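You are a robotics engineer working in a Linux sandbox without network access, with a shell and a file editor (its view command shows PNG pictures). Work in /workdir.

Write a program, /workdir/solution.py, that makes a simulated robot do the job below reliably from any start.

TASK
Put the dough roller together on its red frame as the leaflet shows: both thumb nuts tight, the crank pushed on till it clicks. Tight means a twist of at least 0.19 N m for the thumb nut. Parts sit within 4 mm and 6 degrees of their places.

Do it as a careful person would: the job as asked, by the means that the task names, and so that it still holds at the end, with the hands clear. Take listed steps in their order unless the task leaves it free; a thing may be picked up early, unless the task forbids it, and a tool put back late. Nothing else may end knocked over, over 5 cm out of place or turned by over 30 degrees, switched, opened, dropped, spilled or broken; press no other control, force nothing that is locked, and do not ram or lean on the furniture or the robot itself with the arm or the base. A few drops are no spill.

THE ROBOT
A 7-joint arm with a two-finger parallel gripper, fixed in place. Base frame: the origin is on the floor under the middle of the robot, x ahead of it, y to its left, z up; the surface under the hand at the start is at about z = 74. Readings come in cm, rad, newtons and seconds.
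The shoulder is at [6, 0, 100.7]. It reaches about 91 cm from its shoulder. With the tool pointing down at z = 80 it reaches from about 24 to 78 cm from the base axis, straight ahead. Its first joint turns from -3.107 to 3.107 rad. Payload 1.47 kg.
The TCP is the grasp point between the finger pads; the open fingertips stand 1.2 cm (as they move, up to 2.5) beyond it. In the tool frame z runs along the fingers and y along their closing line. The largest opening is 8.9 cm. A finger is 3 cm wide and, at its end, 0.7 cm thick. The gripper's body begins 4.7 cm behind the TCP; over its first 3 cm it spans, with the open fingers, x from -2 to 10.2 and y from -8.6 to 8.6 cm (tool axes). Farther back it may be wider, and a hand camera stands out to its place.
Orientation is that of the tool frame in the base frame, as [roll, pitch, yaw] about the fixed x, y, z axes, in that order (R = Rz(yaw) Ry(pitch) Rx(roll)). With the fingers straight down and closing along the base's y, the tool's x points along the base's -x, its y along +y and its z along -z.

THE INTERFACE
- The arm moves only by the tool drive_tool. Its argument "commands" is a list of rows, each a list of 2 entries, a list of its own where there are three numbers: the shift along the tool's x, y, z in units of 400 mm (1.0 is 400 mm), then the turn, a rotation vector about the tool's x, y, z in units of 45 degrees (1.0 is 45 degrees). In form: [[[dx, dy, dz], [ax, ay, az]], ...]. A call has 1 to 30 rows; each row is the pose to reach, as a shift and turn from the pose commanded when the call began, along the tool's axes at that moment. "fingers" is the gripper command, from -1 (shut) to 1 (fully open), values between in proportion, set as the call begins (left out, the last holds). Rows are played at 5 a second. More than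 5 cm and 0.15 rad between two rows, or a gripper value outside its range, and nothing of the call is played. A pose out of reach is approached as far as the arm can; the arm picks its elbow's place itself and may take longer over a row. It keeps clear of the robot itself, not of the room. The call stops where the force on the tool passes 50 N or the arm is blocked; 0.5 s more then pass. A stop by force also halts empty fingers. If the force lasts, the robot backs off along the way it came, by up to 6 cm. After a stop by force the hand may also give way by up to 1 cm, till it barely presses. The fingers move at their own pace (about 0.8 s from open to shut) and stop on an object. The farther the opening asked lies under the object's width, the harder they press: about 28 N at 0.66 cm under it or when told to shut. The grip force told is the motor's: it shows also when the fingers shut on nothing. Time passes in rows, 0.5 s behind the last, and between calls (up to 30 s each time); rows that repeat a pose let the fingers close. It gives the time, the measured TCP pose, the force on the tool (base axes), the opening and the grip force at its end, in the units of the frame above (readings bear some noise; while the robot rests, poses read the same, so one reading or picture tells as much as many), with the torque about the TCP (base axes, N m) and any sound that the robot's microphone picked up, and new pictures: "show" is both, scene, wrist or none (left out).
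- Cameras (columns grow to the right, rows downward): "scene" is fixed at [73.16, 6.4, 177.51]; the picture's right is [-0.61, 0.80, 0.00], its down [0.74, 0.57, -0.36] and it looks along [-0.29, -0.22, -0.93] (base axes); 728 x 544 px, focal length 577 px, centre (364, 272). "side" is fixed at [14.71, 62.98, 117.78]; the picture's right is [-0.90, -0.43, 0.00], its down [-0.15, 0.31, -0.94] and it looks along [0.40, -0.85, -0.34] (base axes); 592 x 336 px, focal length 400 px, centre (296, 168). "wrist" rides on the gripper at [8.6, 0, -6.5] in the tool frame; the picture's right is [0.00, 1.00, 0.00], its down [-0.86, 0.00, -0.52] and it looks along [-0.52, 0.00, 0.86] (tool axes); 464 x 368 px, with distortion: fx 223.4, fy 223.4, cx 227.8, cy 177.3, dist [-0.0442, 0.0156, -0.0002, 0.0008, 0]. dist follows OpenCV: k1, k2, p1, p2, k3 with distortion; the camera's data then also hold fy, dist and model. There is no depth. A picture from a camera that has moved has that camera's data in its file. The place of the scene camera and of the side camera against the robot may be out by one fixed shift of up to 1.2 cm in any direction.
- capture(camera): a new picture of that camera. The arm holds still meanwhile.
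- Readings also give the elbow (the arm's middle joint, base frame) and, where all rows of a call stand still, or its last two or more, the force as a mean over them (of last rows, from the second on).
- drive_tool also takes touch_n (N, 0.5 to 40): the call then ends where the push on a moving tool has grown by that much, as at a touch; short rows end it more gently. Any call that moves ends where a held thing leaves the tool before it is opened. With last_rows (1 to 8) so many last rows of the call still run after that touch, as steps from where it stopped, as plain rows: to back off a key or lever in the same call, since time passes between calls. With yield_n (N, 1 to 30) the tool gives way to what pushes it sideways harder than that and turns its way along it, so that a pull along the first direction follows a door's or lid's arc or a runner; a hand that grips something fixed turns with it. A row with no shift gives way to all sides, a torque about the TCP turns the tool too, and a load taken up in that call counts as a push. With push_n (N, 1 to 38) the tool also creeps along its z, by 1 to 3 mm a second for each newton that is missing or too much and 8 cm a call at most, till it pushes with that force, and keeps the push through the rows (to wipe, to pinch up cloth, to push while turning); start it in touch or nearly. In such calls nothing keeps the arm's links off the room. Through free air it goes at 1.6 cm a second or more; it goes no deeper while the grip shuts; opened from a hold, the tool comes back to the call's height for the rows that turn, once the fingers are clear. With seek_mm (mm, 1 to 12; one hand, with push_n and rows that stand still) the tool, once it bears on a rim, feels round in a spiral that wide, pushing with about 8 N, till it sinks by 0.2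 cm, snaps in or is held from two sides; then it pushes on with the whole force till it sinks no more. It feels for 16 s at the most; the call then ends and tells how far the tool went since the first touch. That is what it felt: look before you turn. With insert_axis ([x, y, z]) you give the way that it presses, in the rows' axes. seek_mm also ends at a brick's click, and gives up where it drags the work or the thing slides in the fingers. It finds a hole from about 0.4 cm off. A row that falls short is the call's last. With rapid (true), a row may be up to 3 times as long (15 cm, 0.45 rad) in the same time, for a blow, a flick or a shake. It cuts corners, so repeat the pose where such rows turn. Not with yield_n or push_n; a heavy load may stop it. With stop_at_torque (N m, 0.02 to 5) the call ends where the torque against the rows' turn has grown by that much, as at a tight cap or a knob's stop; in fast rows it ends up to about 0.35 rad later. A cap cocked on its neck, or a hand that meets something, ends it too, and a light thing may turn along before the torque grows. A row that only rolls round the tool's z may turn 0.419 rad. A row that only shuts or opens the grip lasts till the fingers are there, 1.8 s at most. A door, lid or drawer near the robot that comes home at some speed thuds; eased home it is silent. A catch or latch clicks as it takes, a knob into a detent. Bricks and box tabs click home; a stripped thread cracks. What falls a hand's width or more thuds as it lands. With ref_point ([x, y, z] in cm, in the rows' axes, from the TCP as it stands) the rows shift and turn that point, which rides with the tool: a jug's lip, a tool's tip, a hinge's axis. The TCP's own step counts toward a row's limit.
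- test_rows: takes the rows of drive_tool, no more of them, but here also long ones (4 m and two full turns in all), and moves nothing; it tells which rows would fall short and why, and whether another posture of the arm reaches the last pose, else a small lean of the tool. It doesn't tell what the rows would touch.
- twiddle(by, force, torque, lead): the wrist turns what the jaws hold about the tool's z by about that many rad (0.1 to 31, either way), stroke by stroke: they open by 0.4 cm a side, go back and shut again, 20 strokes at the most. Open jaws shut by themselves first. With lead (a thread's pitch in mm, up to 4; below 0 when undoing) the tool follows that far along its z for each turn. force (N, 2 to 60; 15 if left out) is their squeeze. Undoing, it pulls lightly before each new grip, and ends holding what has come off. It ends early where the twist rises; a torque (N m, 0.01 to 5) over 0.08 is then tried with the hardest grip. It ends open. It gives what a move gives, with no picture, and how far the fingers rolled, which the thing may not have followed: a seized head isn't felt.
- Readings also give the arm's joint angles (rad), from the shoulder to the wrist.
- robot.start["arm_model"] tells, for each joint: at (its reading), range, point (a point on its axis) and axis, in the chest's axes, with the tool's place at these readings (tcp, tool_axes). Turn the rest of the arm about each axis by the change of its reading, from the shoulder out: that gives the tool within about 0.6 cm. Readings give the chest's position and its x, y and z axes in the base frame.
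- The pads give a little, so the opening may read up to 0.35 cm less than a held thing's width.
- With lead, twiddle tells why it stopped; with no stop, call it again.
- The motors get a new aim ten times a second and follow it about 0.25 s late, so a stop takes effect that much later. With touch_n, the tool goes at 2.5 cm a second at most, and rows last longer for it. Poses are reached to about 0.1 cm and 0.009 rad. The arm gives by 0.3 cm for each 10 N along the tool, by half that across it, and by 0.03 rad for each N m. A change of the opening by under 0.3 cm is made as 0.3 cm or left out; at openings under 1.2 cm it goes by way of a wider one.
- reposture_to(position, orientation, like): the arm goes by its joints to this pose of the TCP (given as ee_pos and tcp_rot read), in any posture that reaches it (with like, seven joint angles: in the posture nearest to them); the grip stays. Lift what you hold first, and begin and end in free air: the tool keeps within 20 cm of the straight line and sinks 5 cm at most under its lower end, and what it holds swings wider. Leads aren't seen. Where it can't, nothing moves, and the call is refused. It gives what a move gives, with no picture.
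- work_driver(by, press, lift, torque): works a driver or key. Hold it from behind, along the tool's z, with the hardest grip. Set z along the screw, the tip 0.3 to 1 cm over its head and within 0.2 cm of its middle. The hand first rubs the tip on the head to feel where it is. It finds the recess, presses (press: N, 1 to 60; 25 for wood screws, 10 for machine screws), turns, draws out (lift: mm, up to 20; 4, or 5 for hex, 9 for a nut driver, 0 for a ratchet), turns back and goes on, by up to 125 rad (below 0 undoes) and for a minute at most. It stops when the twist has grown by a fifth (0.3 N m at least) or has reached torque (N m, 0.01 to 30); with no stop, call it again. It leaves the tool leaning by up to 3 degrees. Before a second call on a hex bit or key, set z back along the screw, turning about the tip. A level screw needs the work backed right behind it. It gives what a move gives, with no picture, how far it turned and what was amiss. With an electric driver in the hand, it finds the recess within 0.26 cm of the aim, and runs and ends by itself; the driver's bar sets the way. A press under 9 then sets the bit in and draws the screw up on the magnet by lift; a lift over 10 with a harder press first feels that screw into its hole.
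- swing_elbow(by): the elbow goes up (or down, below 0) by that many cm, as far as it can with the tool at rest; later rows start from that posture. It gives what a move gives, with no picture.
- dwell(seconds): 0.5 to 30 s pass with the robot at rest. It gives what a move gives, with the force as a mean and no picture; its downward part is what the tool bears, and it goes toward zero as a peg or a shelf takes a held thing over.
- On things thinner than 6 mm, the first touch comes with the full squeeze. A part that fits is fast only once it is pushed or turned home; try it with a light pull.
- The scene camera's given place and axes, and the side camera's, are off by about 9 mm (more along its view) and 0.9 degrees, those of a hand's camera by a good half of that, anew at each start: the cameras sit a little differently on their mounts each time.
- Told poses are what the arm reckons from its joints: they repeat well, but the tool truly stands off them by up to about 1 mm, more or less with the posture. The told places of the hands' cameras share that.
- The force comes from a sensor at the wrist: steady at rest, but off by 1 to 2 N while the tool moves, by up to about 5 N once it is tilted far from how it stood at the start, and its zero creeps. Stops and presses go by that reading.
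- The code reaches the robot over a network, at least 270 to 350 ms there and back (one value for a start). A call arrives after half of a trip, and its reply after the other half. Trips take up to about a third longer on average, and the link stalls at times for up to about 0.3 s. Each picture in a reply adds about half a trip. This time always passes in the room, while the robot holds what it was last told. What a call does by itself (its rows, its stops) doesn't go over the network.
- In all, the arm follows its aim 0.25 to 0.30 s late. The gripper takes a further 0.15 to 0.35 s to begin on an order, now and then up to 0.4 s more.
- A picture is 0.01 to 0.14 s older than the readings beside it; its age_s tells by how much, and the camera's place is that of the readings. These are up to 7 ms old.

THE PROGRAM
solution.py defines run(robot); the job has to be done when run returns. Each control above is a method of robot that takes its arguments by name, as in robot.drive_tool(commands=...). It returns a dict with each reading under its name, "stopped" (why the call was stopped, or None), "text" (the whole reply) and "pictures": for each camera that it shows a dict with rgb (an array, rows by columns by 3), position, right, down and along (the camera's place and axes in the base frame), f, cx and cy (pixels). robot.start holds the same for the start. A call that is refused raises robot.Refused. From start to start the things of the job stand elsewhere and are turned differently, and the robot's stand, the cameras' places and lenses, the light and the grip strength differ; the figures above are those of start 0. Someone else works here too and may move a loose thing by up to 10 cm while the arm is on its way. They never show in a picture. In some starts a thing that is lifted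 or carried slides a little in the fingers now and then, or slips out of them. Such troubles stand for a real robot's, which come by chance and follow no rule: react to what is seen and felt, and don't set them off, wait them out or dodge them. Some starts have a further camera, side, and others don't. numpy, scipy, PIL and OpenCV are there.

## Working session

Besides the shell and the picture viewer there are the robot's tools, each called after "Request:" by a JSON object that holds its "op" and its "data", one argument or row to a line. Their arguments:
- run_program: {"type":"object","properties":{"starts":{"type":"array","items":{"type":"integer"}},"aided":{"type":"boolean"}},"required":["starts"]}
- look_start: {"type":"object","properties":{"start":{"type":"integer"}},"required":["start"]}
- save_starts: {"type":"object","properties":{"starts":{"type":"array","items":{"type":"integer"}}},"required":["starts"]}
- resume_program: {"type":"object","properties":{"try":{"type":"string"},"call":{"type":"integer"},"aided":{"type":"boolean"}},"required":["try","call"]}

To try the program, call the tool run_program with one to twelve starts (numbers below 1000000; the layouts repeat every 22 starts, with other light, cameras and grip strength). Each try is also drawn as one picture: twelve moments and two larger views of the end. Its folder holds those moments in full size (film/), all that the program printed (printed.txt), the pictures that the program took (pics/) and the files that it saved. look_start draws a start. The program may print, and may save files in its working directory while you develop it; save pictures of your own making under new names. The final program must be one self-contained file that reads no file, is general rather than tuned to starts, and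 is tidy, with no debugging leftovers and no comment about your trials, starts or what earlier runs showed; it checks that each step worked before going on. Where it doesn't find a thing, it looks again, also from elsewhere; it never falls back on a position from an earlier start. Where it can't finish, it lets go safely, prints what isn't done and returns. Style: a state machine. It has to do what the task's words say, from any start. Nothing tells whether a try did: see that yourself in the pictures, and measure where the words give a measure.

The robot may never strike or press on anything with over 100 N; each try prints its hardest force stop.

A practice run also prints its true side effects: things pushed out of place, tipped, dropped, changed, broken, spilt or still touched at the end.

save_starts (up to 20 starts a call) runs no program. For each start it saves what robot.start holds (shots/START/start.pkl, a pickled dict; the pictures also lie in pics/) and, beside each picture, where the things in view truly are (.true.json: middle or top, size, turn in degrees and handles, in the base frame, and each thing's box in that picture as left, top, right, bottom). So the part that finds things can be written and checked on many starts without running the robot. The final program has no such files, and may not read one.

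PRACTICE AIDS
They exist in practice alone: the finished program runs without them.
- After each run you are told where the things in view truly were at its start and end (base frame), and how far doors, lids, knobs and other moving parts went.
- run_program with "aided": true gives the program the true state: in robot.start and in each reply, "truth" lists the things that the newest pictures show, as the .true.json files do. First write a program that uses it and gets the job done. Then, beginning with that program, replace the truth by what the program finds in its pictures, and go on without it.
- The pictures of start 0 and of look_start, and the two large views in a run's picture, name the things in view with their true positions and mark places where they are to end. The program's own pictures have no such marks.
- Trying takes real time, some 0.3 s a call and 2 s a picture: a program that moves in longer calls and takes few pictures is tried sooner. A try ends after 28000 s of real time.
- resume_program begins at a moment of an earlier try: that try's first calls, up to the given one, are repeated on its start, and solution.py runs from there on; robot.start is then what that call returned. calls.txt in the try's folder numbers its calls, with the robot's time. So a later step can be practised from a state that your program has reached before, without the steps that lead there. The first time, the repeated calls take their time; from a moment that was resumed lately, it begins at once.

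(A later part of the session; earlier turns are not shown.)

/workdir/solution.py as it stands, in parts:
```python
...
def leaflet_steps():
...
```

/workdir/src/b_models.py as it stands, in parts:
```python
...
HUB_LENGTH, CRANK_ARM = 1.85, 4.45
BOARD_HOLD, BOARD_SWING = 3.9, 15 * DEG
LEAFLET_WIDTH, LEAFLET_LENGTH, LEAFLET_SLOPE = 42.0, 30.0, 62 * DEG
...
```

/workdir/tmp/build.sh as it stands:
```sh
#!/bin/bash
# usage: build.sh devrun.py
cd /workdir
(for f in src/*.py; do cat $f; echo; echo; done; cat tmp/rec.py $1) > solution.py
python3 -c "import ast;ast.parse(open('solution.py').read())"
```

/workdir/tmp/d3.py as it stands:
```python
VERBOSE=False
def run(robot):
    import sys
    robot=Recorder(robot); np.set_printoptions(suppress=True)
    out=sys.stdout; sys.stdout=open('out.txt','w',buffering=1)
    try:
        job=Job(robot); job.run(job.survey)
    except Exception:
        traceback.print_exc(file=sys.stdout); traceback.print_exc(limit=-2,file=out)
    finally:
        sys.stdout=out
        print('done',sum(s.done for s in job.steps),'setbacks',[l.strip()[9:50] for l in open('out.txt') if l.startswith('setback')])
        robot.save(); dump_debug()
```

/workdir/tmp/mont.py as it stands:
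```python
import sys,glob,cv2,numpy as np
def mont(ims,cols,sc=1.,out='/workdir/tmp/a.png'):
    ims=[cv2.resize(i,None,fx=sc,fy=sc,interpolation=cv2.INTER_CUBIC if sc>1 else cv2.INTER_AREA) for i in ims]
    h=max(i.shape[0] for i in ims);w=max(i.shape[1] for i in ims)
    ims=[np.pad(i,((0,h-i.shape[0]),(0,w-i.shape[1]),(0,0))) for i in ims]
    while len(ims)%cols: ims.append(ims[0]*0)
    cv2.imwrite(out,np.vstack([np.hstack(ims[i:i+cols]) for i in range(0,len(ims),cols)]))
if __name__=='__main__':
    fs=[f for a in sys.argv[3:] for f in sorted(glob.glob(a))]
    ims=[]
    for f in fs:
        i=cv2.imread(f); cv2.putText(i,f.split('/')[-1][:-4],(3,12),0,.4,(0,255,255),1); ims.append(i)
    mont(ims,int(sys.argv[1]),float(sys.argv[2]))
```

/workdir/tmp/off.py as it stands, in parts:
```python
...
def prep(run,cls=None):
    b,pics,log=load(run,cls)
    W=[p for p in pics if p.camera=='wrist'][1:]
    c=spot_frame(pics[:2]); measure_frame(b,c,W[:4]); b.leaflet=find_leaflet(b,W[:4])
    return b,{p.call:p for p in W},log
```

View /workdir/start0/pics/000_scene.png

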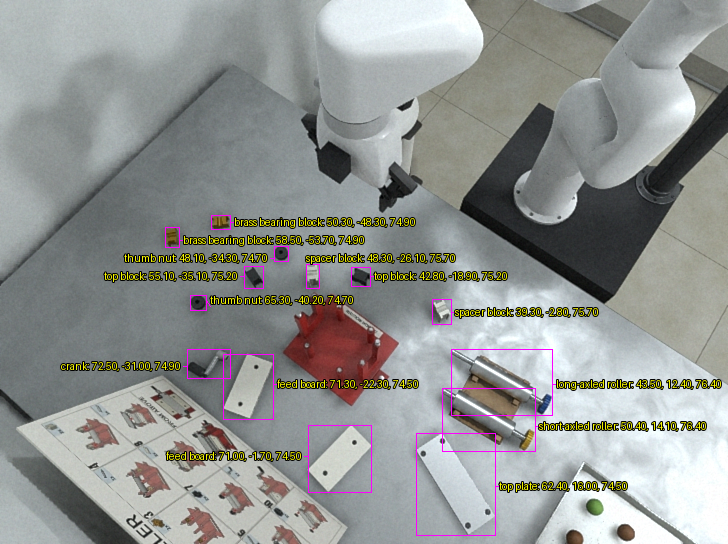

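```bash
cd /workdir; sed -i 's/BOARD_HOLD, BOARD_SWING = 3.9, 15 \* DEG/BOARD_HOLD, BOARD_SWING = 3.3, 18 * DEG/' src/b_models.py; tmp/build.sh tmp/d3.py; python3 -m pyflakes solution.py 2>/dev/null | head; cat > tmp/t8.py <<'E'
from off import *
b,P,log=prep('011_start0')
for s in leaflet_steps(): print(s.kind.name,s.place)
E
cd tmp; python3 t8.py | head -3
```

```text
brass bearing block [ 0.  -6.6  5.2]
brass bearing block [0.  6.6 5.2]
long-axled roller [0. 0. 7.]
```

Request:
{"op": "run_program", "data": {
  "starts": [0,1,2,4]
}}

```text
start 0: the program ran to its end; ended at 1144 s after 275 calls; force stops 0; side effects: none; picture: runs/012_start0/film.png
truly, at the start (base frame, cm): brass bearing block middle [58.5, -53.7, 74.9], turned 139.0 degrees; brass bearing block middle [50.3, -48.3, 74.9], turned -135.0 degrees; spacer block middle [39.3, -2.8, 75.7], turned 152.0 degrees; spacer block middle [48.3, -26.1, 75.7], turned -47.0 degrees; top block middle [55.1, -35.1, 75.2], turned 163.0 degrees; top block middle [42.8, -18.9, 75.2], turned -168.0 degrees; long-axled roller middle [43.5, 12.4, 76.4], turned 6.0 degrees; short-axled roller middle [50.4, 14.1, 76.4], turned 6.0 degrees; feed board middle [71.0, -1.7, 74.5], turned 173.0 degrees; feed board middle [71.3, -22.3, 74.5], turned -162.0 degrees; top plate middle [62.4, 16.0, 74.5], turned 69.0 degrees; crank middle [72.5, -31.0, 74.9], turned 9.0 degrees; thumb nut middle [65.3, -40.2, 74.7], turned 36.0 degrees; thumb nut middle [48.1, -34.3, 74.7], turned -180.0 degrees
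truly, at the end (base frame, cm): brass bearing block middle [55.8, -6.8, 80.1], turned -90.0 degrees; brass bearing block middle [55.8, -20.1, 80.1], turned -90.0 degrees; spacer block middle [55.8, -20.1, 82.7], turned 90.0 degrees; spacer block middle [55.8, -6.8, 82.7], turned 90.0 degrees; top block middle [55.8, -6.8, 85.7], turned -90.0 degrees; top block middle [55.8, -20.1, 85.7], turned -90.0 degrees; long-axled roller middle [55.8, -13.7, 80.9], turned -180.0 degrees; short-axled roller middle [55.8, -13.0, 84.4], turned 0.0 degrees; feed board middle [45.5, -14.4, 75.0], turned -112.0 degrees; feed board middle [66.8, -7.4, 75.0], turned 56.0 degrees; top plate middle [55.9, -13.5, 87.4], turned 90.0 degrees; crank middle [55.9, -24.3, 78.7], turned 6.0 degrees; thumb nut middle [53.8, -6.9, 88.7], turned 157.0 degrees; thumb nut middle [57.8, -20.1, 88.7], turned -178.0 degrees; leaflet middle [88.7, -14.9, 87.3], turned -89.0 degrees; roller rest middle [46.9, 13.2, 75.0], turned -84.0 degrees
done 14 setbacks ['the feed board does not go in', 'the feed board does not go in']
real 1866 in calls 1772

start 1: the program ran to its end; ended at 607 s after 214 calls; force stops 0; side effects: roller table1 is still touched; picture: runs/012_start1/film.png
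truly, at the start (base frame, cm): brass bearing block middle [56.9, -2.7, 74.9], turned 49.0 degrees; brass bearing block middle [40.4, -20.4, 74.9], turned -15.0 degrees; spacer block middle [74.3, -34.4, 75.7], turned 46.0 degrees; spacer block middle [51.3, -40.4, 75.7], turned 141.0 degrees; top block middle [56.2, -52.2, 75.2], turned 54.0 degrees; top block middle [43.0, -39.7, 75.2], turned 170.0 degrees; long-axled roller middle [42.0, 2.5, 76.4], turned -15.0 degrees; short-axled roller middle [49.1, 1.7, 76.4], turned -15.0 degrees; feed board middle [68.3, -7.4, 74.5], turned -47.0 degrees; feed board middle [66.7, -52.6, 74.5], turned 124.0 degrees; top plate middle [64.1, 12.1, 74.5], turned 109.0 degrees; crank middle [59.9, -41.5, 74.9], turned -5.0 degrees; thumb nut middle [70.1, -22.3, 74.7], turned -27.0 degrees; thumb nut middle [75.2, -43.5, 74.7], turned -170.0 degrees
truly, at the end (base frame, cm): brass bearing block middle [55.7, -11.9, 80.1], turned 90.0 degrees; brass bearing block middle [55.7, -25.1, 80.1], turned 90.0 degrees; spacer block middle [55.8, -11.9, 82.7], turned -90.0 degrees; spacer block middle [55.8, -25.1, 82.7], turned -90.0 degrees; top block middle [55.8, -11.9, 85.7], turned -90.0 degrees; top block middle [55.8, -25.1, 85.7], turned -90.0 degrees; long-axled roller middle [55.7, -19.1, 80.9], turned 0.0 degrees; short-axled roller middle [55.7, -17.9, 84.4], turned 0.0 degrees; feed board middle [43.8, -24.5, 74.5], turned -70.0 degrees; feed board middle [68.0, -18.0, 74.5], turned -108.0 degrees; top plate middle [55.8, -18.5, 87.4], turned -90.0 degrees; crank middle [59.9, -41.5, 74.9], turned -5.0 degrees; thumb nut middle [70.6, -22.5, 74.7], turned -31.0 degrees; thumb nut middle [75.2, -43.5, 74.7], turned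 -170.0 degrees; leaflet middle [88.8, -18.8, 87.3], turned -91.0 degrees; roller rest middle [45.6, 2.2, 75.0], turned -104.0 degrees
done 11 setbacks ['the fingers did not get hold of the brass', 'the fingers met something on their way do', 'the fingers met something on their way do', 'the fingers met something on their way do', 'the fingers met something on their way do', 'the fingers met something on their way do']
real 1011 in calls 920

start 2: the program ran to its end; ended at 894 s after 222 calls; force stops 0; side effects: none; picture: runs/012_start2/film.png
truly, at the start (base frame, cm): brass bearing block middle [56.4, -37.7, 74.9], turned -150.0 degrees; brass bearing block middle [67.9, -26.6, 74.9], turned 133.0 degrees; spacer block middle [56.0, -31.2, 75.7], turned -26.0 degrees; spacer block middle [36.4, -30.3, 75.7], turned -12.0 degrees; top block middle [66.5, -12.9, 75.2], turned 89.0 degrees; top block middle [69.3, -19.1, 75.2], turned 160.0 degrees; long-axled roller middle [45.3, 29.8, 76.4], turned -10.0 degrees; short-axled roller middle [52.4, 29.5, 76.4], turned -10.0 degrees; feed board middle [68.7, 16.6, 74.5], turned -89.0 degrees; feed board middle [40.4, -13.1, 74.5], turned -160.0 degrees; top plate middle [68.8, 31.7, 74.5], turned -138.0 degrees; crank middle [56.3, -20.4, 74.9], turned 16.0 degrees; thumb nut middle [79.7, -32.3, 74.7], turned 90.0 degrees; thumb nut middle [59.6, -11.4, 74.7], turned -135.0 degrees
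truly, at the end (base frame, cm): brass bearing block middle [55.8, -5.1, 80.1], turned -90.0 degrees; spacer block middle [55.8, 8.2, 82.7], turned 90.0 degrees; spacer block middle [55.8, -5.1, 82.7], turned 90.0 degrees; top block middle [55.8, -5.0, 85.7], turned 90.0 degrees; top block middle [55.8, 8.2, 85.7], turned 90.0 degrees; long-axled roller middle [55.7, 1.3, 80.9], turned 0.0 degrees; short-axled roller middle [55.7, 2.2, 84.4], turned 0.0 degrees; feed board middle [64.7, 4.2, 75.0], turned -93.0 degrees; feed board middle [45.0, -2.7, 74.9], turned 106.0 degrees; top plate middle [55.8, 1.6, 87.4], turned -90.0 degrees; crank middle [66.1, -6.6, 74.9], turned 98.0 degrees; thumb nut middle [53.8, 8.1, 88.7], turned 51.0 degrees; thumb nut middle [57.8, -5.1, 88.7], turned 76.0 degrees; leaflet middle [88.5, 1.8, 87.3], turned -90.0 degrees
done 14 setbacks []
real 1346 in calls 1258

start 4: the program ran to its end; ended at 910 s after 247 calls; force stops 0; side effects: none; picture: runs/012_start4/film.png
truly, at the start (base frame, cm): brass bearing block middle [66.5, -32.1, 74.9], turned 76.0 degrees; brass bearing block middle [61.4, -20.8, 74.9], turned -156.0 degrees; spacer block middle [58.9, -28.1, 75.7], turned 77.0 degrees; spacer block middle [39.7, -16.7, 75.7], turned -109.0 degrees; top block middle [77.7, -41.6, 75.2], turned -20.0 degrees; top block middle [49.6, -28.3, 75.2], turned 125.0 degrees; long-axled roller middle [46.0, 20.9, 76.4], turned -32.0 degrees; short-axled roller middle [52.5, 18.1, 76.4], turned -32.0 degrees; feed board middle [65.2, 13.1, 74.5], turned 67.0 degrees; feed board middle [78.2, -14.3, 74.5], turned -84.0 degrees; top plate middle [70.8, -10.4, 74.5], turned 89.0 degrees; crank middle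 [69.2, -26.0, 74.9], turned 10.0 degrees; thumb nut middle [53.0, -41.7, 74.7], turned -31.0 degrees; thumb nut middle [48.5, -13.7, 74.7], turned -128.0 degrees
truly, at the end (base frame, cm): brass bearing block middle [60.8, 3.2, 80.1], turned 90.0 degrees; brass bearing block middle [60.8, -10.1, 80.1], turned -90.0 degrees; spacer block middle [60.8, 3.2, 82.7], turned 90.0 degrees; spacer block middle [60.8, -10.1, 82.7], turned -90.0 degrees; top block middle [60.8, 3.1, 85.7], turned -90.0 degrees; top block middle [60.8, -10.1, 85.7], turned 90.0 degrees; long-axled roller middle [60.8, -3.7, 80.9], turned 0.0 degrees; short-axled roller middle [60.8, -3.0, 84.4], turned 0.0 degrees; feed board middle [52.3, -5.1, 75.1], turned 61.0 degrees; feed board middle [71.7, 2.1, 74.9], turned -109.0 degrees; top plate middle [60.9, -3.5, 87.4], turned 90.0 degrees; crank middle [59.5, -15.3, 74.9], turned 9.0 degrees; thumb nut middle [58.8, 3.1, 88.7], turned -44.0 degrees; thumb nut middle [62.8, -10.1, 88.7], turned -153.0 degrees; leaflet middle [93.2, -3.5, 87.3], turned -90.0 degrees; roller rest middle [49.1, 19.6, 75.0], turned -122.0 degrees
done 14 setbacks ['the fingers did not get hold of the feed ', 'the fingers did not get hold of the feed ', 'the fingers did not get hold of the feed ']
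real 1349 in calls 1247
```

```bash
cd /workdir; cat runs/012_start0/out.txt | cut -c1-330
```

```text
brass bearing block # 6 t 25.3 fit [-48.  66.  83. 184.   0.   0.] 3.4
  took [-0.08  0.06] sure 1.74 w 1.93
  hold [ 0.14 -0.04 -0.07] [ 0.1  0.7 -0.1] sure 1.81 w 1.93
  frame [-0.03  0.03] -0.02
  lowered [-0.04  0.06  1.93] want 2.00 F [-0.2  0.1 -0.6]
  seated [ 0.03  0.04 -0.05] [ 0.5 -0.5  0.7] sure 1.43
brass bearing block # 18 t 84.6 move [-46.  75.  83. 185.   8.   1.] 4.7
  took [-0.05  0.05] sure 1.59 w 3.2
  hold [0.25 0.01 0.01] [ 0.1  0.2 -0. ] sure 1.94 w 3.2
brass bearing block # 28 t 111.2 fit [-46.  65.  83. 225.   0.   0.] 3.4
  took [-0.06  0.16] sure 1.65 w 1.88
  hold [ 0.09  0.03 -0.08] [0.  0.2 0. ] sure 1.65 w 1.88
  frame [0.02 0.03] 0.05
  lowered [ 0.   -0.    1.99] want 2.02 F [ 0.1  0.1 -0.4]
  seated [ 0.05 -0.04 -0.07] [-0.1 -0.4  0. ] sure 1.11
long-axled roller # 40 t 141.0 fit [ 20.  40.  84. 256.   0.   0.] 4.7
  took [-0.01 -0.01] sure 1.09 w 3.16
  hold [ 0.02 -0.   -0.11] [ 0.   0.2 -0. ] sure 1.29 w 3.16
  frame [-0.01  0.01] -0.01
  lowered [0.02 0.06 0.06] want -0.20 F [0.2 0.2 0.1]
  seated [-0.06  0.02 -0.11] [-0.5  0.   0.9] sure 1.56
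spacer block # 52 t 171.7 fit [ -5.  33.  85. 246.   0.   0.] 3.4
  took [-0.1   0.18] sure 1.04 w 1.88
  hold [ 0.08 -0.03 -0.15] [-0.3 -0.1 -0. ] sure 0.84 w 1.88
  frame [-0.01  0.06] 0.00
  lowered [ 0.09 -0.03  0.15] want 0.00 F [ 0.  -0.3  0.7]
  seated [0.01 0.01 0.08] [ 0.4  0.1 -0.5] sure 0.83
spacer block # 64 t 200.1 fit [-32.  50.  85.  75.   0.   0.] 3.4
  took [-0.09 -0.08] sure 1.04 w 1.88
  hold [ 0.11 -0.25  0.21] [-0.1  0.3 -0.1] sure 0.79 w 1.88
  frame [0.04 0.03] 0.08
  lowered [-0.05 -0.01  0.06] want 0.00 F [0.  0.6 0.9]
  seated [ 0.   -0.    0.11] [-0.1 -0.4  0.7] sure 1.10
short-axled roller # 76 t 233.2 fit [ 18.  47.  84. 258.   0.   0.] 4.7
  took [-0.01  0.05] sure 1.35 w 3.16
  hold [ 0.04 -0.05 -0.12] [ 0.   0.1 -0. ] sure 1.17 w 3.16
  frame [-0.01  0.02] -0.02
  lowered [0.04 0.   0.1 ] want -0.20 F [-0.5  0.1 -1.3]
  seated [ 0.02 -0.04  0.03] [-0.1 -0.   0.2] sure 1.53
top block # 88 t 263.1 fit [-27.  41.  84. 129.   0.   0.] 3.4
  took [-0.05  0.1 ] sure 0.47 w 1.93
  hold [ 0.08 -0.14 -0.02] [0.1 0.1 0. ] sure 1.15 w 1.93
  frame [-0.01  0.07] 0.05
  lowered [0.09 0.02 2.22] want 0.75 F [-1.8 -0.3  1.5]
  felt [-0.08 -0.05  0.33] F [-1.06 -0.84  7.13] chest axes: [[1.0, 0.0, 0.0002], [0.0, 1.0, -0.0001], [-0.0002, 0.0001, 1.0]]
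  lowered [-0.1  -0.04  0.35] want 0.75 F [ 1.9 -1.6  0. ]
  seated [ 0.04 -0.    0.03] [ 0.6  0.2 -0.5] sure 1.21
top block # 102 t 314.0 fit [-36.  60.  84. 108.   0.   0.] 3.4
  took [-0.07  0.15] sure 0.98 w 1.93
  hold [ 0.04 -0.14  0.  ] [0.1 0.5 0.1] sure 1.02 w 1.93
  frame [0.02 0.03] 0.04
  lowered [-0.02 -0.01  0.79] want 0.82 F [-0.6  0.3  0.5]
  seated [-0.01 -0.13  0.03] [-1.1 -0.3 -0.4] sure 0.93
feed board # 114 t 343.8 fit [ -1.  62.  83. 174.  -0.   0.] 6.5
  took [-0.03  0.21] sure 0.75 w 5.0
  hold [ 0.01  0.12 -0.09] [ 0.1 -0.3  0.2] sure 0.67 w 5.0
  frame [0.03 0.01] 0.02
  lowered [-0.04  0.02  0.38] want -0.20 F [-0.5  0.1  0.9]
  felt [0.14 0.02 0.33] F [-1.25  0.87  7.52] chest axes: [[1.0, 0.0, 0.0002], [0.0, 1.0, -0.0001], [-0.0002, 0.0001, 1.0]]
  lowered [0.09 0.01 0.34] want -0.20 F [-0.9  2.6  1.7]
  felt [0.18 0.19 0.31] F [-0.71  0.37  7.43] chest axes: [[1.0, 0.0, 0.0001], [0.0, 1.0, 0.0], [-0.0001, 0.0, 1.0]]
  lowered [0.1  0.19 0.32] want -0.20 F [ 1.5 -0.3  0.7]
  felt [0.32 0.06 0.31] F [-0.15  0.52  7.68] chest axes: [[1.0, 0.0, 0.0003], [0.0, 1.0, -0.0001], [-0.0003, 0.0001, 1.0]]
setback: the feed board does not go in
  hold [ 0.22  0.05 -0.01] [-0.1  0.4 -0.3] sure 0.93 w 5.0
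feed board # 135 t 439.7 fit [  0.  63.  83. 132.   0.   0.] 6.5
  took [0.   0.09] sure 0.72 w 5.0
  hold [-0.02 -0.   -0.01] [ 0.   0.  -0.1] sure 0.67 w 5.0
  frame [ 0.05 -0.  ] 0.01
  lowered [0.04 0.03 0.29] want -0.20 F [-0.4  0.3  0.4]
  felt [0.03 0.07 0.24] F [-1.2   0.18  7.33] chest axes: [[1.0, 0.0, 0.0001], [0.0, 1.0, -0.0001], [-0.0001, 0.0001, 1.0]]
  lowered [0.   0.06 0.25] want -0.20 F [0.8 1.4 1. ]
  pushed [-7.38  3.43  9.85] [-0.6  0.4  0.2] None
  seated [-0.24  0.29 -0.36] [ 1.5 -0.3 -0.1] sure 0.12
feed board # 153 t 499.5 fit [-21.  66.  83. 218.   0.   0.] 6.5
  took [ 0.01 -0.05] sure 0.61 w 5.04
  hold [ 0.12  0.11 -0.09] [ 0.   0.1 -0. ] sure 0.86 w 5.04
  frame [-0.   -0.01] 0.00
  lowered [ 0.02 -0.05  0.36] want -0.20 F [-0.5  1.   0.8]
  felt [-0.14 -0.07  0.28] F [-2.01  1.21  7.63] chest axes: [[1.0, 0.0, 0.0002], [0.0, 1.0, -0.0001], [-0.0002, 0.0001, 1.0]]
  lowered [-0.16 -0.07  0.28] want -0.20 F [-0.9  0.8  1.6]
  felt [-0.35 -0.15  0.27] F [-1.63 -1.07  7.74] chest axes: [[1.0, 0.0, 0.0002], [0.0, 1.0, 0.0], [-0.0002, 0.0, 1.0]]
  lowered [-0.37 -0.13  0.29] want -0.20 F [-0.3 -0.9  1. ]
  felt [-0.09 -0.08  0.21] F [-0.75 -0.73  7.8 ] chest axes: [[1.0, 0.0, 0.0002], [0.0, 1.0, 0.0], [-0.0002, 0.0, 1.0]]
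setback: the feed board does not go in
  hold [ 0.1   0.04 -0.01] [0.2 0.6 1. ] sure 0.95 w 5.0
feed board # 173 t 590.5 fit [-15.  66.  83. 134.   0.   0.] 6.5
  took [-0.03  0.04] sure 0.75 w 5.0
  hold [ 0.3   0.06 -0.02] [ 0.  -2.8  0. ] sure 0.95 w 5.0
  frame [-0.01  0.  ] -0.01
  lowered [ 0.06 -0.    0.33] want -0.20 F [-0.7  0.7  0.5]
  felt [0.12 0.1  0.26] F [-1.15  0.68  7.44] chest axes: [[1.0, 0.0, 0.0002], [0.0, 1.0, 0.0], [-0.0002, 0.0, 1.0]]
  lowered [0.11 0.08 0.26] want -0.20 F [-1.4 -1.6  1. ]
  felt [0.17 0.02 0.18] F [-0.79 -1.42  7.4 ] chest axes: [[1.0, 0.0, 0.0001], [0.0, 1.0, 0.0], [-0.0001, 0.0, 1.0]]
  lowered [ 0.09 -0.    0.18] want -0.20 F [-0.6 -0.1  0.9]
  pushed [ 7.09 -3.52  9.77] [-0.8  0.5  0.3] None
  seated [-0.17  0.35  0.33] [1.  0.1 0.2] sure 0.14
top plate # 194 t 673.4 fit [ 16.  59.  82. 233.   0.   0.] 6.9
  took [-0.05 -0.25] sure 1.00 w 5.4
  hold [ 0.07  0.03 -0.02] [-0.1 -0.2 -0. ] sure 1.04 w 5.4
  frame [0.01 0.01] -0.02
  lowered [ 0.04 -0.03  0.09] want -0.20 F [-1.   0.7 -1.9]
  seated [-0.05 -0.04  0.14] [-0.2  0.1  0.2] sure 1.04
thumb nut # 206 t 700.2 fit [-39.  54.  83. 174.   0.   0.] 4.1
  took [-0.03  0.11] sure 0.52 w 2.56
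  hold [ 0.05 -0.04 -0.01] [0.1 0.3 0. ] sure 1.00 w 2.56
  frame [-0.01  0.03] 0.03
  lowered [-0.06  0.01  0.66] want -0.20 F [-0.8  0.5  0.7]
  felt [-0.05 -0.01  0.63] F [-0.53  0.62  4.8 ] chest axes: [[1.0, 0.0, 0.0001], [0.0, 1.0, -0.0002], [-0.0001, 0.0002, 1.0]]
  twiddled [-0.1  -0.01  0.29] 805.2 ['fingers rolled: 19.024', 'strokes: 7'] None
  twiddled [-0.13  0.05  0.12] 875.1 ['fingers rolled: 12.619', 'strokes: 7', 'stopped: the twist at the wrist rose to the torque asked for'] the twist at the wrist rose to the torque asked for
  seated [ 0.03  0.05 -0.01] [-0.1  0.2  0. ] sure 1.15
thumb nut # 220 t 878.6 move [-34.  72.  83. 184.   0.   0.] 4.1
  took [-0.04  0.11] sure 0.65 w 2.52
  hold [0.2  0.07 0.  ] [-0.1 -0.2  0. ] sure 0.95 w 2.52
thumb nut # 230 t 902.6 fit [-34.  67.  83. 180.  -0.  -0.] 4.1
  took [-0.1   0.14] sure 0.65 w 2.6
  hold [ 0.1  -0.05  0.01] [ 0.  -0.4  0. ] sure 0.93 w 2.48
  frame [0.04 0.05] -0.00
  lowered [-0.09  0.01  0.62] want -0.20 F [-0.4  0.8  1.1]
  felt [-0.17  0.05  0.6 ] F [0.03 1.41 5.14] stopped in row 3: it sank and bears again, or is held from two sides; the commanded pose is now the measured one
  twiddled [0.03 0.03 0.28] 1001.5 ['fingers rolled: 18.5', 'strokes: 7'] None
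  twiddled [0.04 0.02 0.03] 1083.8 ['fingers rolled: 13.98', 'strokes: 8', 'stopped: the twist at the wrist rose to the torque asked for'] the twist at the wrist rose to the torque asked for
  seated [ 0.01 -0.05 -0.04] [0.2 0.2 0. ] sure 1.17
crank # 244 t 1087.2 move [-25.  71.  83. 213.   0.   0.] 3.4
  took [-0.05  0.07] sure 1.22 w 1.93
  hold [ 0.28  0.   -0.03] [-0.   1.7  0. ] sure 1.17 w 1.93
crank # 254 t 1110.7 fit [-25.  64.  83. 221.   0.   0.] 3.2
  took [-0.08  0.11] sure 0.83 w 1.8
  hold [-0.2   0.15  0.13] [ 0.  -1.7 -0.1] sure 1.11 w 1.8
  frame [-0.02  0.02] 0.00
  slid [  4.35 -12.     8.96] [-0.08  0.41 -0.06] [-0.7 -0.5  0.2] ['heard: snap', "stopped in row 15: the force on the tool changed by as much as was asked; the commanded pose now lies on the row's line, as far along as the tool got"]
  slid [  4.39 -11.98   9.  ] [-0.04  0.43 -0.02] [-0.8 -5.2  0.3] []
  seated [0.03 0.08 0.09] [ 2.4 -0.6  0.2] sure 0.11
```

View /workdir/runs/012_start0/film.png

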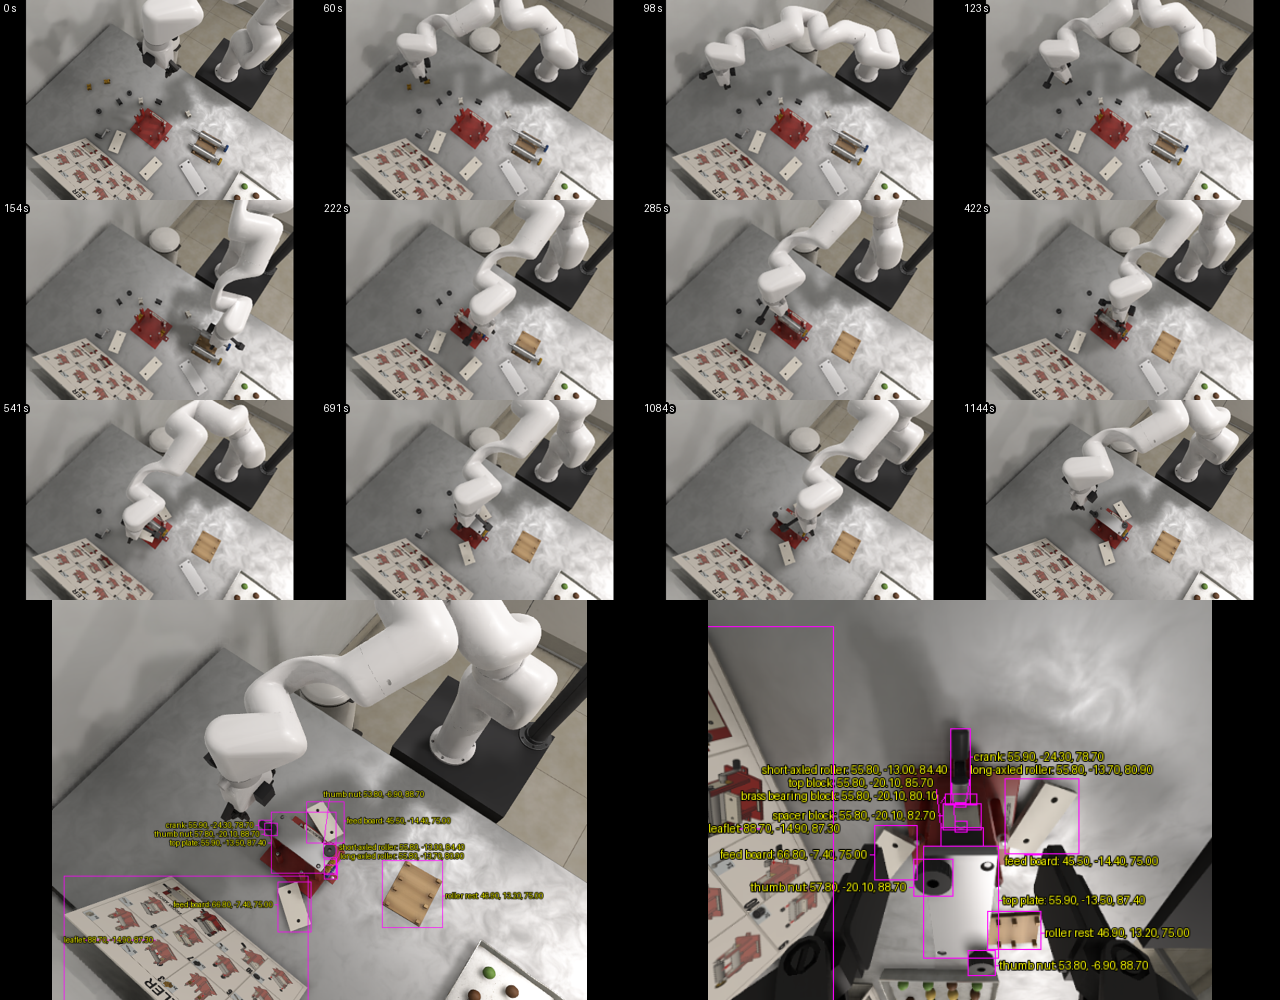

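```bash
cd /workdir; for s in 1 2 4; do echo == $s; cut -c1-200 runs/012_start$s/out.txt | grep -v "^  frame" | awk '/feed board #|setback|crank #|thumb nut #|top plate #/{p=1} p||/felt|find|see /' | sed 's/chest axes.*//' ; done; ls runs/012_start0/ | head -80 | tr '\n' ' '
```

```text
== 1
  find long-axle [([42.4, 2.8, 76.4], 0, np.float64(0.7)), ([47.6, 2.5, 76.4], 0, np.float64(0.18))]
setback: the fingers did not get hold of the brass bearing block
brass bearing block # 11 t 69.4 fit [-31.  40.  83. 105.   0.   0.] 3.4
  see brass bea moved 0.76 sure 0.02
  find brass bea [([31.0, -17.1, 74.0], 0, np.float64(1.63)), ([30.3, -18.7, 74.0], 0, np.float64(0.14))]
brass bearing block # 12 t 71.3 fit [-34.  30.  83. 104.   0.   0.] 3.4
  took [-0.06  0.01] sure 1.80 w 1.89
  hold [-0.09  0.13 -0.05] [ 0.   0.3 -0. ] sure 1.64 w 1.89
  lowered [ 0.   -0.05  1.94] want 1.96 F [-0.1  0.2 -0.8]
  seated [-0.03  0.12 -0.19] [ 0.9 -0.3 -0. ] sure 1.35
brass bearing block # 24 t 100.0 fit [ -3.  51.  83. 142.   0.   0.] 3.4
  took [-0.08 -0.22] sure 1.56 w 1.89
  hold [-0.01  0.   -0.07] [ 0.1  0.1 -0.1] sure 1.70 w 1.89
  lowered [0.04 0.03 2.08] want 2.05 F [-0.2 -0.1 -0.5]
  seated [ 0.01 -0.01 -0.03] [-0.2 -1.1  0.1] sure 1.12
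long-axled roller # 36 t 127.9 fit [  6.  37.  84. 252.   0.   0.] 4.7
  took [ 0.   -0.11] sure 1.17 w 3.17
  hold [ 0.02 -0.04 -0.05] [-0.   0.5  0.1] sure 1.37 w 3.17
  lowered [ 0.09 -0.05  0.08] want -0.20 F [-0.1 -0.2 -1.3]
  seated [ 0.07 -0.11 -0.11] [-1.1 -0.   0.4] sure 1.36
spacer block # 48 t 158.5 fit [-42.  61.  85.  93.   0.   0.] 3.4
  took [-0.08  0.18] sure 0.84 w 1.89
  hold [ 0.    0.19 -0.09] [ 0.1  0.1 -0. ] sure 0.86 w 1.89
  lowered [ 0.04 -0.    0.12] want 0.00 F [ 0.1 -0.2  0.7]
  seated [-0.01 -0.1   0.14] [-0.9  0.1 -0.5] sure 0.91
spacer block # 61 t 195.5 move [-27.  76.  83. 163.  12.  -3.] 3.4
  took [-0.04 -0.05] sure 1.43 w 1.89
  hold [-0.07 -0.15 -0.15] [ 0.2 -0.2 -0.2] sure 1.90 w 1.89
spacer block # 71 t 222.8 fit [-29.  66.  85. 134.   0.   0.] 3.4
  took [-0.02 -0.11] sure 1.39 w 1.92
  hold [ 0.01  0.11 -0.17] [ 0.1  0.2 -0. ] sure 0.81 w 1.92
  lowered [ 0.04 -0.01  0.15] want 0.00 F [ 0.1 -0.2  0.3]
  seated [ 0.01 -0.09  0.11] [-0.   0.2  0.6] sure 1.51
short-axled roller # 83 t 256.0 fit [  3.  43.  84. 253.   0.   0.] 4.7
  took [-0.02 -0.02] sure 1.33 w 3.17
  hold [ 0.01 -0.05 -0.08] [-0.   0.1 -0.1] sure 1.34 w 3.17
  lowered [0.01 0.02 0.05] want -0.20 F [ 0.5  0.  -1.9]
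  seated [ 0.   -0.01 -0.05] [-1.   0.   0.1] sure 1.51
top block # 95 t 285.0 fit [-47.  54.  84. 127.   0.   0.] 3.4
  took [-0.08  0.04] sure 0.63 w 1.92
  hold [-0.09  0.15 -0.05] [ 0.  -0.3  0.1] sure 0.96 w 1.92
  lowered [0.02 0.01 0.65] want 0.67 F [ 0.3  0.2 -0.3]
  seated [-0.01  0.05 -0.01] [ 0.3 -0.4 -0.1] sure 1.36
top block # 107 t 317.1 move [-46.  73.  83. 190.   4.   1.] 3.4
  took [-0.05 -0.12] sure 0.56 w 1.92
  hold [-0.14 -0.09 -0.03] [ 0.2 -0.2 -0.2] sure 0.57 w 1.92
top block # 117 t 342.6 fit [-46.  65.  84. 135.  -0.   0.] 3.4
  took [-0.1  -0.04] sure 0.54 w 1.92
  hold [-0.09  0.1  -0.02] [0.  0.2 0.1] sure 1.05 w 1.92
  lowered [0.07 0.01 0.78] want 0.81 F [ 0.1  0.3 -0.3]
  seated [0.04 0.01 0.08] [ 0.5  0.7 -0.1] sure 0.97
feed board # 129 t 373.1 fit [ -5.  60.  83. 138.   0.   0.] 6.5
  took [ 0.03 -0.08] sure 0.72 w 5.06
  hold [-0.   -0.02 -0.06] [-0.  -0.2 -0. ] sure 0.65 w 5.06
  lowered [-0.03  0.    0.32] want -0.20 F [-0.3  0.1 -0.1]
  felt [-0.08  0.    0.28] F [-0.01  0.73  6.99] 
  lowered [-0.12  0.05  0.25] want -0.20 F [ 1.2 -0.9 -0.1]
  pushed [-7.46  3.69  9.86] [-0.1  0.2 -0.4] None
  seated [-0.14  0.22  2.19] [0.6 0.  0.3] sure 0.16
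feed board # 147 t 431.6 move [-41.  81.  83. 165.  23.  -6.] 6.5
  took [-0.04  0.  ] sure 0.65 w 4.99
  hold [ 0.03  0.02 -0.03] [ 0.1 -0.1  0. ] sure 0.68 w 4.99
feed board # 157 t 453.9 fit [-43.  66.  83. 180.   0.   0.] 6.0
  took [ 0.   -0.04] sure 0.69 w 4.99
  hold [-0.16 -0.18 -0.07] [ 0.1 -0.3  0.1] sure 0.78 w 4.99
  lowered [ 0.07 -0.01  0.34] want -0.20 F [-0.1  0.5 -0.1]
  felt [0.05 0.06 0.28] F [-0.52  0.5   6.65] 
  lowered [0.06 0.05 0.28] want -0.20 F [0.1 0.2 0.2]
  felt [0.26 0.11 0.25] F [ 0.62 -1.29  6.99] 
  lowered [0.29 0.13 0.24] want -0.20 F [0.3 0.1 0.2]
  pushed [ 7.36 -3.45  9.84] [ 0.3  0.1 -0.4] None
  seated [ 0.16 -0.26  0.13] [-0.7  0.   0.2] sure 0.15
top plate # 178 t 533.9 fit [12. 59. 82. 97.  0.  0.] 6.9
  took [-0.03  0.2 ] sure 0.92 w 5.41
  hold [-0.21 -0.04 -0.06] [-0.   0.1 -0. ] sure 0.99 w 5.41
  lowered [0.04 0.02 0.12] want -0.20 F [ 0.5  0.2 -1.7]
  seated [-0.06 -0.05  0.11] [-0.3  0.1  0.3] sure 0.99
thumb nut # 191 t 567.6 fit [-19.  68.  83. 184.   0.   0.] 4.1
setback: the fingers met something on their way down
thumb nut # 195 t 578.1 fit [-19.  68.  83. 184.   0.   0.] 4.1
setback: the fingers met something on their way down
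thumb nut # 199 t 586.5 fit [-19.  68.  83. 184.   0.   0.] 4.1
setback: the fingers met something on their way down
thumb nut # 203 t 593.8 fit [-19.  68.  83. 184.   0.   0.] 4.1
setback: the fingers met something on their way down
thumb nut # 207 t 601.0 fit [-19.  68.  83. 184.   0.   0.] 4.1
setback: the fingers met something on their way down
== 2
  felt [-0.09 -0.01  0.3 ] F [-1.44  0.46  3.73] stopped in row 3: it sank and bears again, or is held from two sides; the commanded pose is now the measured one
feed board # 105 t 304.2 fit [-24.  34.  83. 225.  -0.  -0.] 6.5
  took [-0.02  0.06] sure 0.68 w 5.0
  hold [-0.13  0.02  0.06] [ 0.1 -0.2 -0. ] sure 0.75 w 5.0
  lowered [-0.    0.    0.24] want -0.20 F [0.6 1.  0.5]
  pushed [-7.42  3.5   9.8 ] [ 0.2 -0.1 -0.5] None
  seated [ 0.19 -0.22 -0.28] [-2.   0.4  0.1] sure 0.14
feed board # 121 t 344.7 fit [ 12.  64.  83. 259.   0.   0.] 6.5
  took [0.02 0.02] sure 0.86 w 5.0
  hold [-0.04  0.01 -0.01] [-0.1 -0.2 -0.1] sure 0.87 w 5.0
  lowered [-0.01 -0.01  0.26] want -0.20 F [ 0.6 -0.3  0.2]
  felt [0.3  0.09 0.27] F [ 0.38 -0.21  7.04] 
  lowered [0.29 0.09 0.28] want -0.20 F [0.2 0.  0.7]
  felt [0.62 0.15 0.05] F [ 1.48 -1.15  6.88] stopped in row 3: it sank and bears again, or is held from two sides; the commanded pose is now the measured one
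  lowered [0.62 0.15 0.05] want -0.20 F [0.6 0.1 0.3]
  pushed [ 7.27 -3.54  9.79] [ 0.1  0.2 -0.3] None
  seated [-0.14  0.3   0.35] [ 2.9 -0.1 -0.5] sure 0.17
top plate # 141 t 418.6 fit [ 27.  70.  82. 195.   0.   0.] 6.9
  took [-0.04  0.05] sure 0.99 w 5.4
  hold [ 0.06  0.1  -0.01] [ 0.  -0.2  0.1] sure 0.99 w 5.4
  lowered [0.05 0.05 0.01] want -0.20 F [ 0.5  0.2 -2.5]
  seated [ 0.01 -0.03  0.01] [0.  0.5 0.1] sure 1.06
thumb nut # 153 t 445.4 move [-12.  55.  83. 162.  -4.   1.] 4.1
  took [-0.07  0.11] sure 0.63 w 2.49
  hold [-0.03  0.16 -0.02] [ 0.   0.1 -0. ] sure 0.99 w 2.49
thumb nut # 163 t 473.4 fit [-14.  57.  83. 180.   0.   0.] 4.1
  took [-0.04  0.13] sure 0.68 w 2.56
  hold [ 0.02 -0.03 -0.01] [0.1 0.1 0. ] sure 0.80 w 2.56
  lowered [-0.04  0.01  0.65] want -0.20 F [0.5 0.4 0.3]
  felt [-0.09  0.01  0.61] F [1.15 0.94 4.49] 
  twiddled [0.01 0.06 0.28] 576.5 ['fingers rolled: 18.5', 'strokes: 7'] None
  twiddled [-0.04  0.04 -0.03] 645.5 ['fingers rolled: 13.02', 'strokes: 7', 'stopped: the twist at the wrist rose to the torque asked for'] the twist at the wrist rose to the torque asked for
  seated [-0.   -0.02  0.04] [ 0.4 -0.1 -0. ] sure 1.17
thumb nut # 177 t 648.9 move [-24.  81.  83. 174.  24.  -3.] 4.1
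  took [-0.03  0.19] sure 0.65 w 2.56
  hold [ 0.02 -0.01  0.  ] [0.  0.1 0. ] sure 0.70 w 2.56
thumb nut # 187 t 672.0 fit [-23.  68.  83. 180.   0.   0.] 4.1
  took [-0.04  0.18] sure 0.76 w 2.56
  hold [-0.01  0.02  0.04] [ 0.1 -0.4  0. ] sure 0.91 w 2.56
  lowered [-0.04  0.01  0.59] want -0.20 F [ 0.2 -0.3  0.5]
  felt [-0.11 -0.07  0.59] F [ 0.34 -0.35  4.27] 
  twiddled [-0.05  0.03  0.15] 776.4 ['fingers rolled: 18.326', 'strokes: 7'] None
  twiddled [-0.15 -0.   -0.13] 857.0 ['fingers rolled: 14.032', 'strokes: 8', 'stopped: the twist at the wrist rose to the torque asked for'] the twist at the wrist rose to the torque asked for
  seated [ 0.04 -0.    0.01] [ 0.  -0.4 -0. ] sure 1.10
crank # 201 t 860.9 fit [-21.  57.  83. 128.   0.   0.] 3.2
  took [-0.09  0.08] sure 0.67 w 1.81
  hold [-0.1   0.03  0.06] [ 0.1 -0.3 -0.3] sure 0.97 w 1.81
  slid [  4.42 -13.32   9.07] [ 0.05 -1.08  0.07] [-0.1 -0.7 -0.7] ["stopped in row 8: the force on the tool changed by as much as was asked; the commanded pose now lies on the row's line, as far alon
  slid [  4.41 -13.27   9.14] [ 0.04 -1.03  0.14] [ 0.1 -0.9 -1.2] ["stopped in row 8: the force on the tool changed by as much as was asked; the commanded pose now lies on the row's line, as far alon
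  seated [-0.53 -0.1   1.75] [ 0.5 -0.1  1.1] sure 0.05
== 4
feed board # 112 t 305.6 fit [15. 62. 83. 52.  0.  0.] 6.5
  took [ 0.02 -0.11] sure 0.71 w 5.04
  hold [-0.07 -0.02 -0.01] [-0.  -0.1  0. ] sure 0.76 w 5.04
  lowered [-0.05  0.01  0.3 ] want -0.20 F [-0.4 -0.2  0.8]
  felt [ 0.12 -0.03  0.26] F [-1.79 -0.36  7.56] 
  lowered [ 0.1  -0.03  0.27] want -0.20 F [-1.   0.2  0.7]
  felt [-0.08 -0.04  0.21] F [-0.55  0.98  7.45] 
  lowered [-0.07 -0.03  0.21] want -0.20 F [-0.2  0.3  0.8]
  pushed [-7.26  3.46  9.89] [-0.2  0.2 -0.4] None
  seated [-0.17  0.17 -0.44] [ 1.5 -0.4  0. ] sure 0.14
feed board # 132 t 381.6 move [-14.  75.  83. 120.  10. -17.] 7.1
setback: the fingers did not get hold of the feed board
feed board # 137 t 394.4 move [-14.  75.  83. 120.  10. -17.] 7.1
  see feed boar moved 1.24 sure 0.37
  find feed boar [([77.0, -15.3, 74.0], 0, np.float64(0.81)), ([78.1, -8.4, 74.0], 0, np.float64(0.26))]
feed board # 138 t 397.3 move [-15.  73.  83. 115.   7. -14.] 7.1
  see crank moved 0.51 sure 1.16
setback: the fingers did not get hold of the feed board
feed board # 143 t 408.8 move [-15.  73.  83. 116.   7. -14.] 7.1
  see feed boar moved 0.97 sure 0.72
setback: the fingers did not get hold of the feed board
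feed board # 148 t 420.6 move [-10.  74.  83. 249.   6.  15.] 7.1
  see feed boar moved 0.79 sure 1.17
feed board # 149 t 427.3 move [-12.  74.  83. 253.   7.  23.] 6.5
  took [0.   0.04] sure 0.95 w 5.0
  hold [-0.05  0.25  0.01] [ 0.  -0.1  0.1] sure 0.67 w 5.0
feed board # 159 t 450.5 fit [-28.  65.  83. 181.  -0.  -0.] 6.0
  see crank moved 0.33 sure 1.23
  took [ 0.04 -0.09] sure 0.78 w 5.04
  hold [ 0.2  -0.29  0.04] [ 0.1 -0.1  0.2] sure 0.86 w 5.04
  lowered [0.   0.06 0.25] want -0.20 F [0.1 0.4 0.1]
  pushed [ 7.33 -3.46  9.84] [ 0.1  0.3 -0.4] None
  seated [ 0.06 -0.25  0.04] [-0.6  0.4 -0.1] sure 0.15
top plate # 176 t 490.2 move [-13.  66.  82. 100.   0.   0.] 6.9
  took [-0.04  0.07] sure 0.77 w 5.4
  hold [ 0.08  0.05 -0.05] [ 0.3  0.3 -0. ] sure 0.92 w 5.4
top plate # 186 t 514.9 fit [-10.  69.  82. 269.   0.   0.] 6.9
  took [-0.02  0.12] sure 0.99 w 5.4
  hold [0.04 0.   0.04] [ 0.  -0.   0.2] sure 0.99 w 5.4
  lowered [-0.01 -0.01  0.01] want -0.20 F [ 0.3  0.3 -2.3]
  seated [-0.09 -0.04  0.01] [-0.1 -0.1  0.1] sure 1.08
thumb nut # 198 t 543.0 fit [-18.  45.  83. 183.   0.   0.] 4.1
  took [-0.04 -0.12] sure 0.91 w 2.52
  hold [-0.08 -0.06  0.08] [ 0.1 -0.1 -0. ] sure 0.68 w 2.52
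  lowered [-0.05  0.02  0.56] want -0.20 F [0.  0.9 0. ]
  felt [-0.08 -0.03  0.53] F [0.41 1.25 4.45] stopped in row 3: it sank and bears again, or is held from two sides; the commanded pose is now the measured one
  twiddled [ 0.13 -0.01  0.18] 637.0 ['fingers rolled: 18.675', 'strokes: 7'] None
  twiddled [0.2  0.   0.01] 706.3 ['fingers rolled: 13.456', 'strokes: 7', 'stopped: the twist at the wrist rose to the torque asked for'] the twist at the wrist rose to the torque asked for
  seated [ 0.   -0.06 -0.  ] [-0.4  0.2  0. ] sure 1.11
thumb nut # 212 t 709.4 fit [-42.  63.  83. 177.   0.   0.] 4.1
  took [-0.02 -0.15] sure 0.61 w 2.6
  hold [-0.15 -0.1   0.06] [-0.  -0.5 -0. ] sure 0.84 w 2.6
  lowered [-0.05 -0.02  0.59] want -0.20 F [-0.3  0.3  0.3]
  felt [-0.1   0.03  0.59] F [0.99 0.44 4.44] stopped in row 3: it sank and bears again, or is held from two sides; the commanded pose is now the measured one
  twiddled [-0.05  0.04  0.32] 806.2 ['fingers rolled: 18.326', 'strokes: 7'] None
  twiddled [-0.    0.04  0.17] 875.2 ['fingers rolled: 13.474', 'strokes: 7', 'stopped: the twist at the wrist rose to the torque asked for'] the twist at the wrist rose to the torque asked for
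  seated [-0.   -0.03  0.03] [ 0.1 -0.3 -0. ] sure 1.20
crank # 226 t 878.3 fit [-22.  71.  83. 122.   0.   0.] 3.2
  took [-0.22 -0.37] sure 0.62 w 1.81
  hold [ 0.05  0.01 -0.01] [-0.   0.2 -0. ] sure 0.99 w 1.81
  slid [  4.73 -13.3    9.08] [ 0.02 -1.05  0.2 ] [ 0.2 -0.2 -0.5] ["stopped in row 9: the force on the tool changed by as much as was asked; the commanded pose now lies on the row's line, as far alon
  slid [  4.67 -13.22   9.07] [-0.04 -0.97  0.19] [ 0.3 -0.7 -0.8] ["stopped in row 8: the force on the tool changed by as much as was asked; the commanded pose now lies on the row's line, as far alon
  seated [0.42 0.04 0.51] [ 0.6  0.5 -1.4] sure 0.06
calls.txt dbg000.jpg dbg001.jpg dbg002.jpg dbg003.jpg dbg004.jpg dbg005.jpg dbg006.jpg dbg007.jpg dbg008.jpg dbg009.jpg dbg010.jpg dbg011.jpg dbg012.jpg dbg013.jpg dbg014.jpg dbg015.jpg dbg016.jpg dbg017.jpg dbg018.jpg dbg019.jpg dbg020.jpg dbg021.jpg dbg022.jpg dbg023.jpg dbg024.jpg dbg025.jpg dbg026.jpg dbg027.jpg dbg028.jpg dbg029.jpg dbg030.jpg dbg031.jpg dbg032.jpg dbg033.jpg dbg034.jpg dbg035.jpg dbg036.jpg dbg037.jpg dbg038.jpg dbg039.jpg dbg040.jpg dbg041.jpg dbg042.jpg dbg043.jpg dbg044.jpg dbg045.jpg dbg046.jpg dbg047.jpg dbg048.jpg dbg049.jpg dbg050.jpg dbg051.jpg dbg052.jpg dbg053.jpg dbg054.jpg dbg055.jpg dbg056.jpg dbg057.jpg dbg058.jpg dbg059.jpg dbg060.jpg dbg061.jpg dbg062.jpg dbg063.jpg dbg064.jpg dbg065.jpg film film.png log.pkl out.txt pics printed.txt solution.py state01_18.pkl state02_40.pkl state03_52.pkl state04_64.pkl state05_76.pkl state06_88.pkl 
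```

```bash
cd /workdir; cat tmp/mont.py; cat > tmp/dm.py <<'E'
import sys,cv2,numpy as np
run=sys.argv[1]; ids=sys.argv[2:]
ims=[]
for i in ids:
    im=cv2.imread(f'/workdir/runs/{run}/dbg{int(i):03d}.jpg'); 
    if len(ids)>4: im=cv2.resize(im,None,fx=.6,fy=.6,interpolation=cv2.INTER_AREA)
    elif len(ids)>2: im=cv2.resize(im,None,fx=.8,fy=.8,interpolation=cv2.INTER_AREA)
    cv2.putText(im,i,(5,20),0,.7,(0,255,255),2); ims.append(im)
c=3 if len(ids)>4 else 2
while len(ims)%c: ims.append(0*ims[0])
cv2.imwrite('/workdir/tmp/m.jpg',np.vstack([np.hstack(ims[k:k+c]) for k in range(0,len(ims),c)]))
E
python3 tmp/dm.py 012_start2 24 25 26 27 28 29; ls runs/012_start2/state*
```

```text
import sys,glob,cv2,numpy as np
def mont(ims,cols,sc=1.,out='/workdir/tmp/a.png'):
    ims=[cv2.resize(i,None,fx=sc,fy=sc,interpolation=cv2.INTER_CUBIC if sc>1 else cv2.INTER_AREA) for i in ims]
    h=max(i.shape[0] for i in ims);w=max(i.shape[1] for i in ims)
    ims=[np.pad(i,((0,h-i.shape[0]),(0,w-i.shape[1]),(0,0))) for i in ims]
    while len(ims)%cols: ims.append(ims[0]*0)
    cv2.imwrite(out,np.vstack([np.hstack(ims[i:i+cols]) for i in range(0,len(ims),cols)]))
if __name__=='__main__':
    fs=[f for a in sys.argv[3:] for f in sorted(glob.glob(a))]
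    ims=[]
    for f in fs:
        i=cv2.imread(f); cv2.putText(i,f.split('/')[-1][:-4],(3,12),0,.4,(0,255,255),1); ims.append(i)
    mont(ims,int(sys.argv[1]),float(sys.argv[2]))
runs/012_start2/state01_19.pkl
runs/012_start2/state02_31.pkl
runs/012_start2/state03_43.pkl
runs/012_start2/state04_55.pkl
runs/012_start2/state05_67.pkl
runs/012_start2/state06_79.pkl
runs/012_start2/state07_93.pkl
runs/012_start2/state08_105.pkl
runs/012_start2/state09_121.pkl
runs/012_start2/state10_141.pkl
runs/012_start2/state11_153.pkl
runs/012_start2/state12_177.pkl
runs/012_start2/state13_201.pkl
runs/012_start2/state14_214.pkl
```

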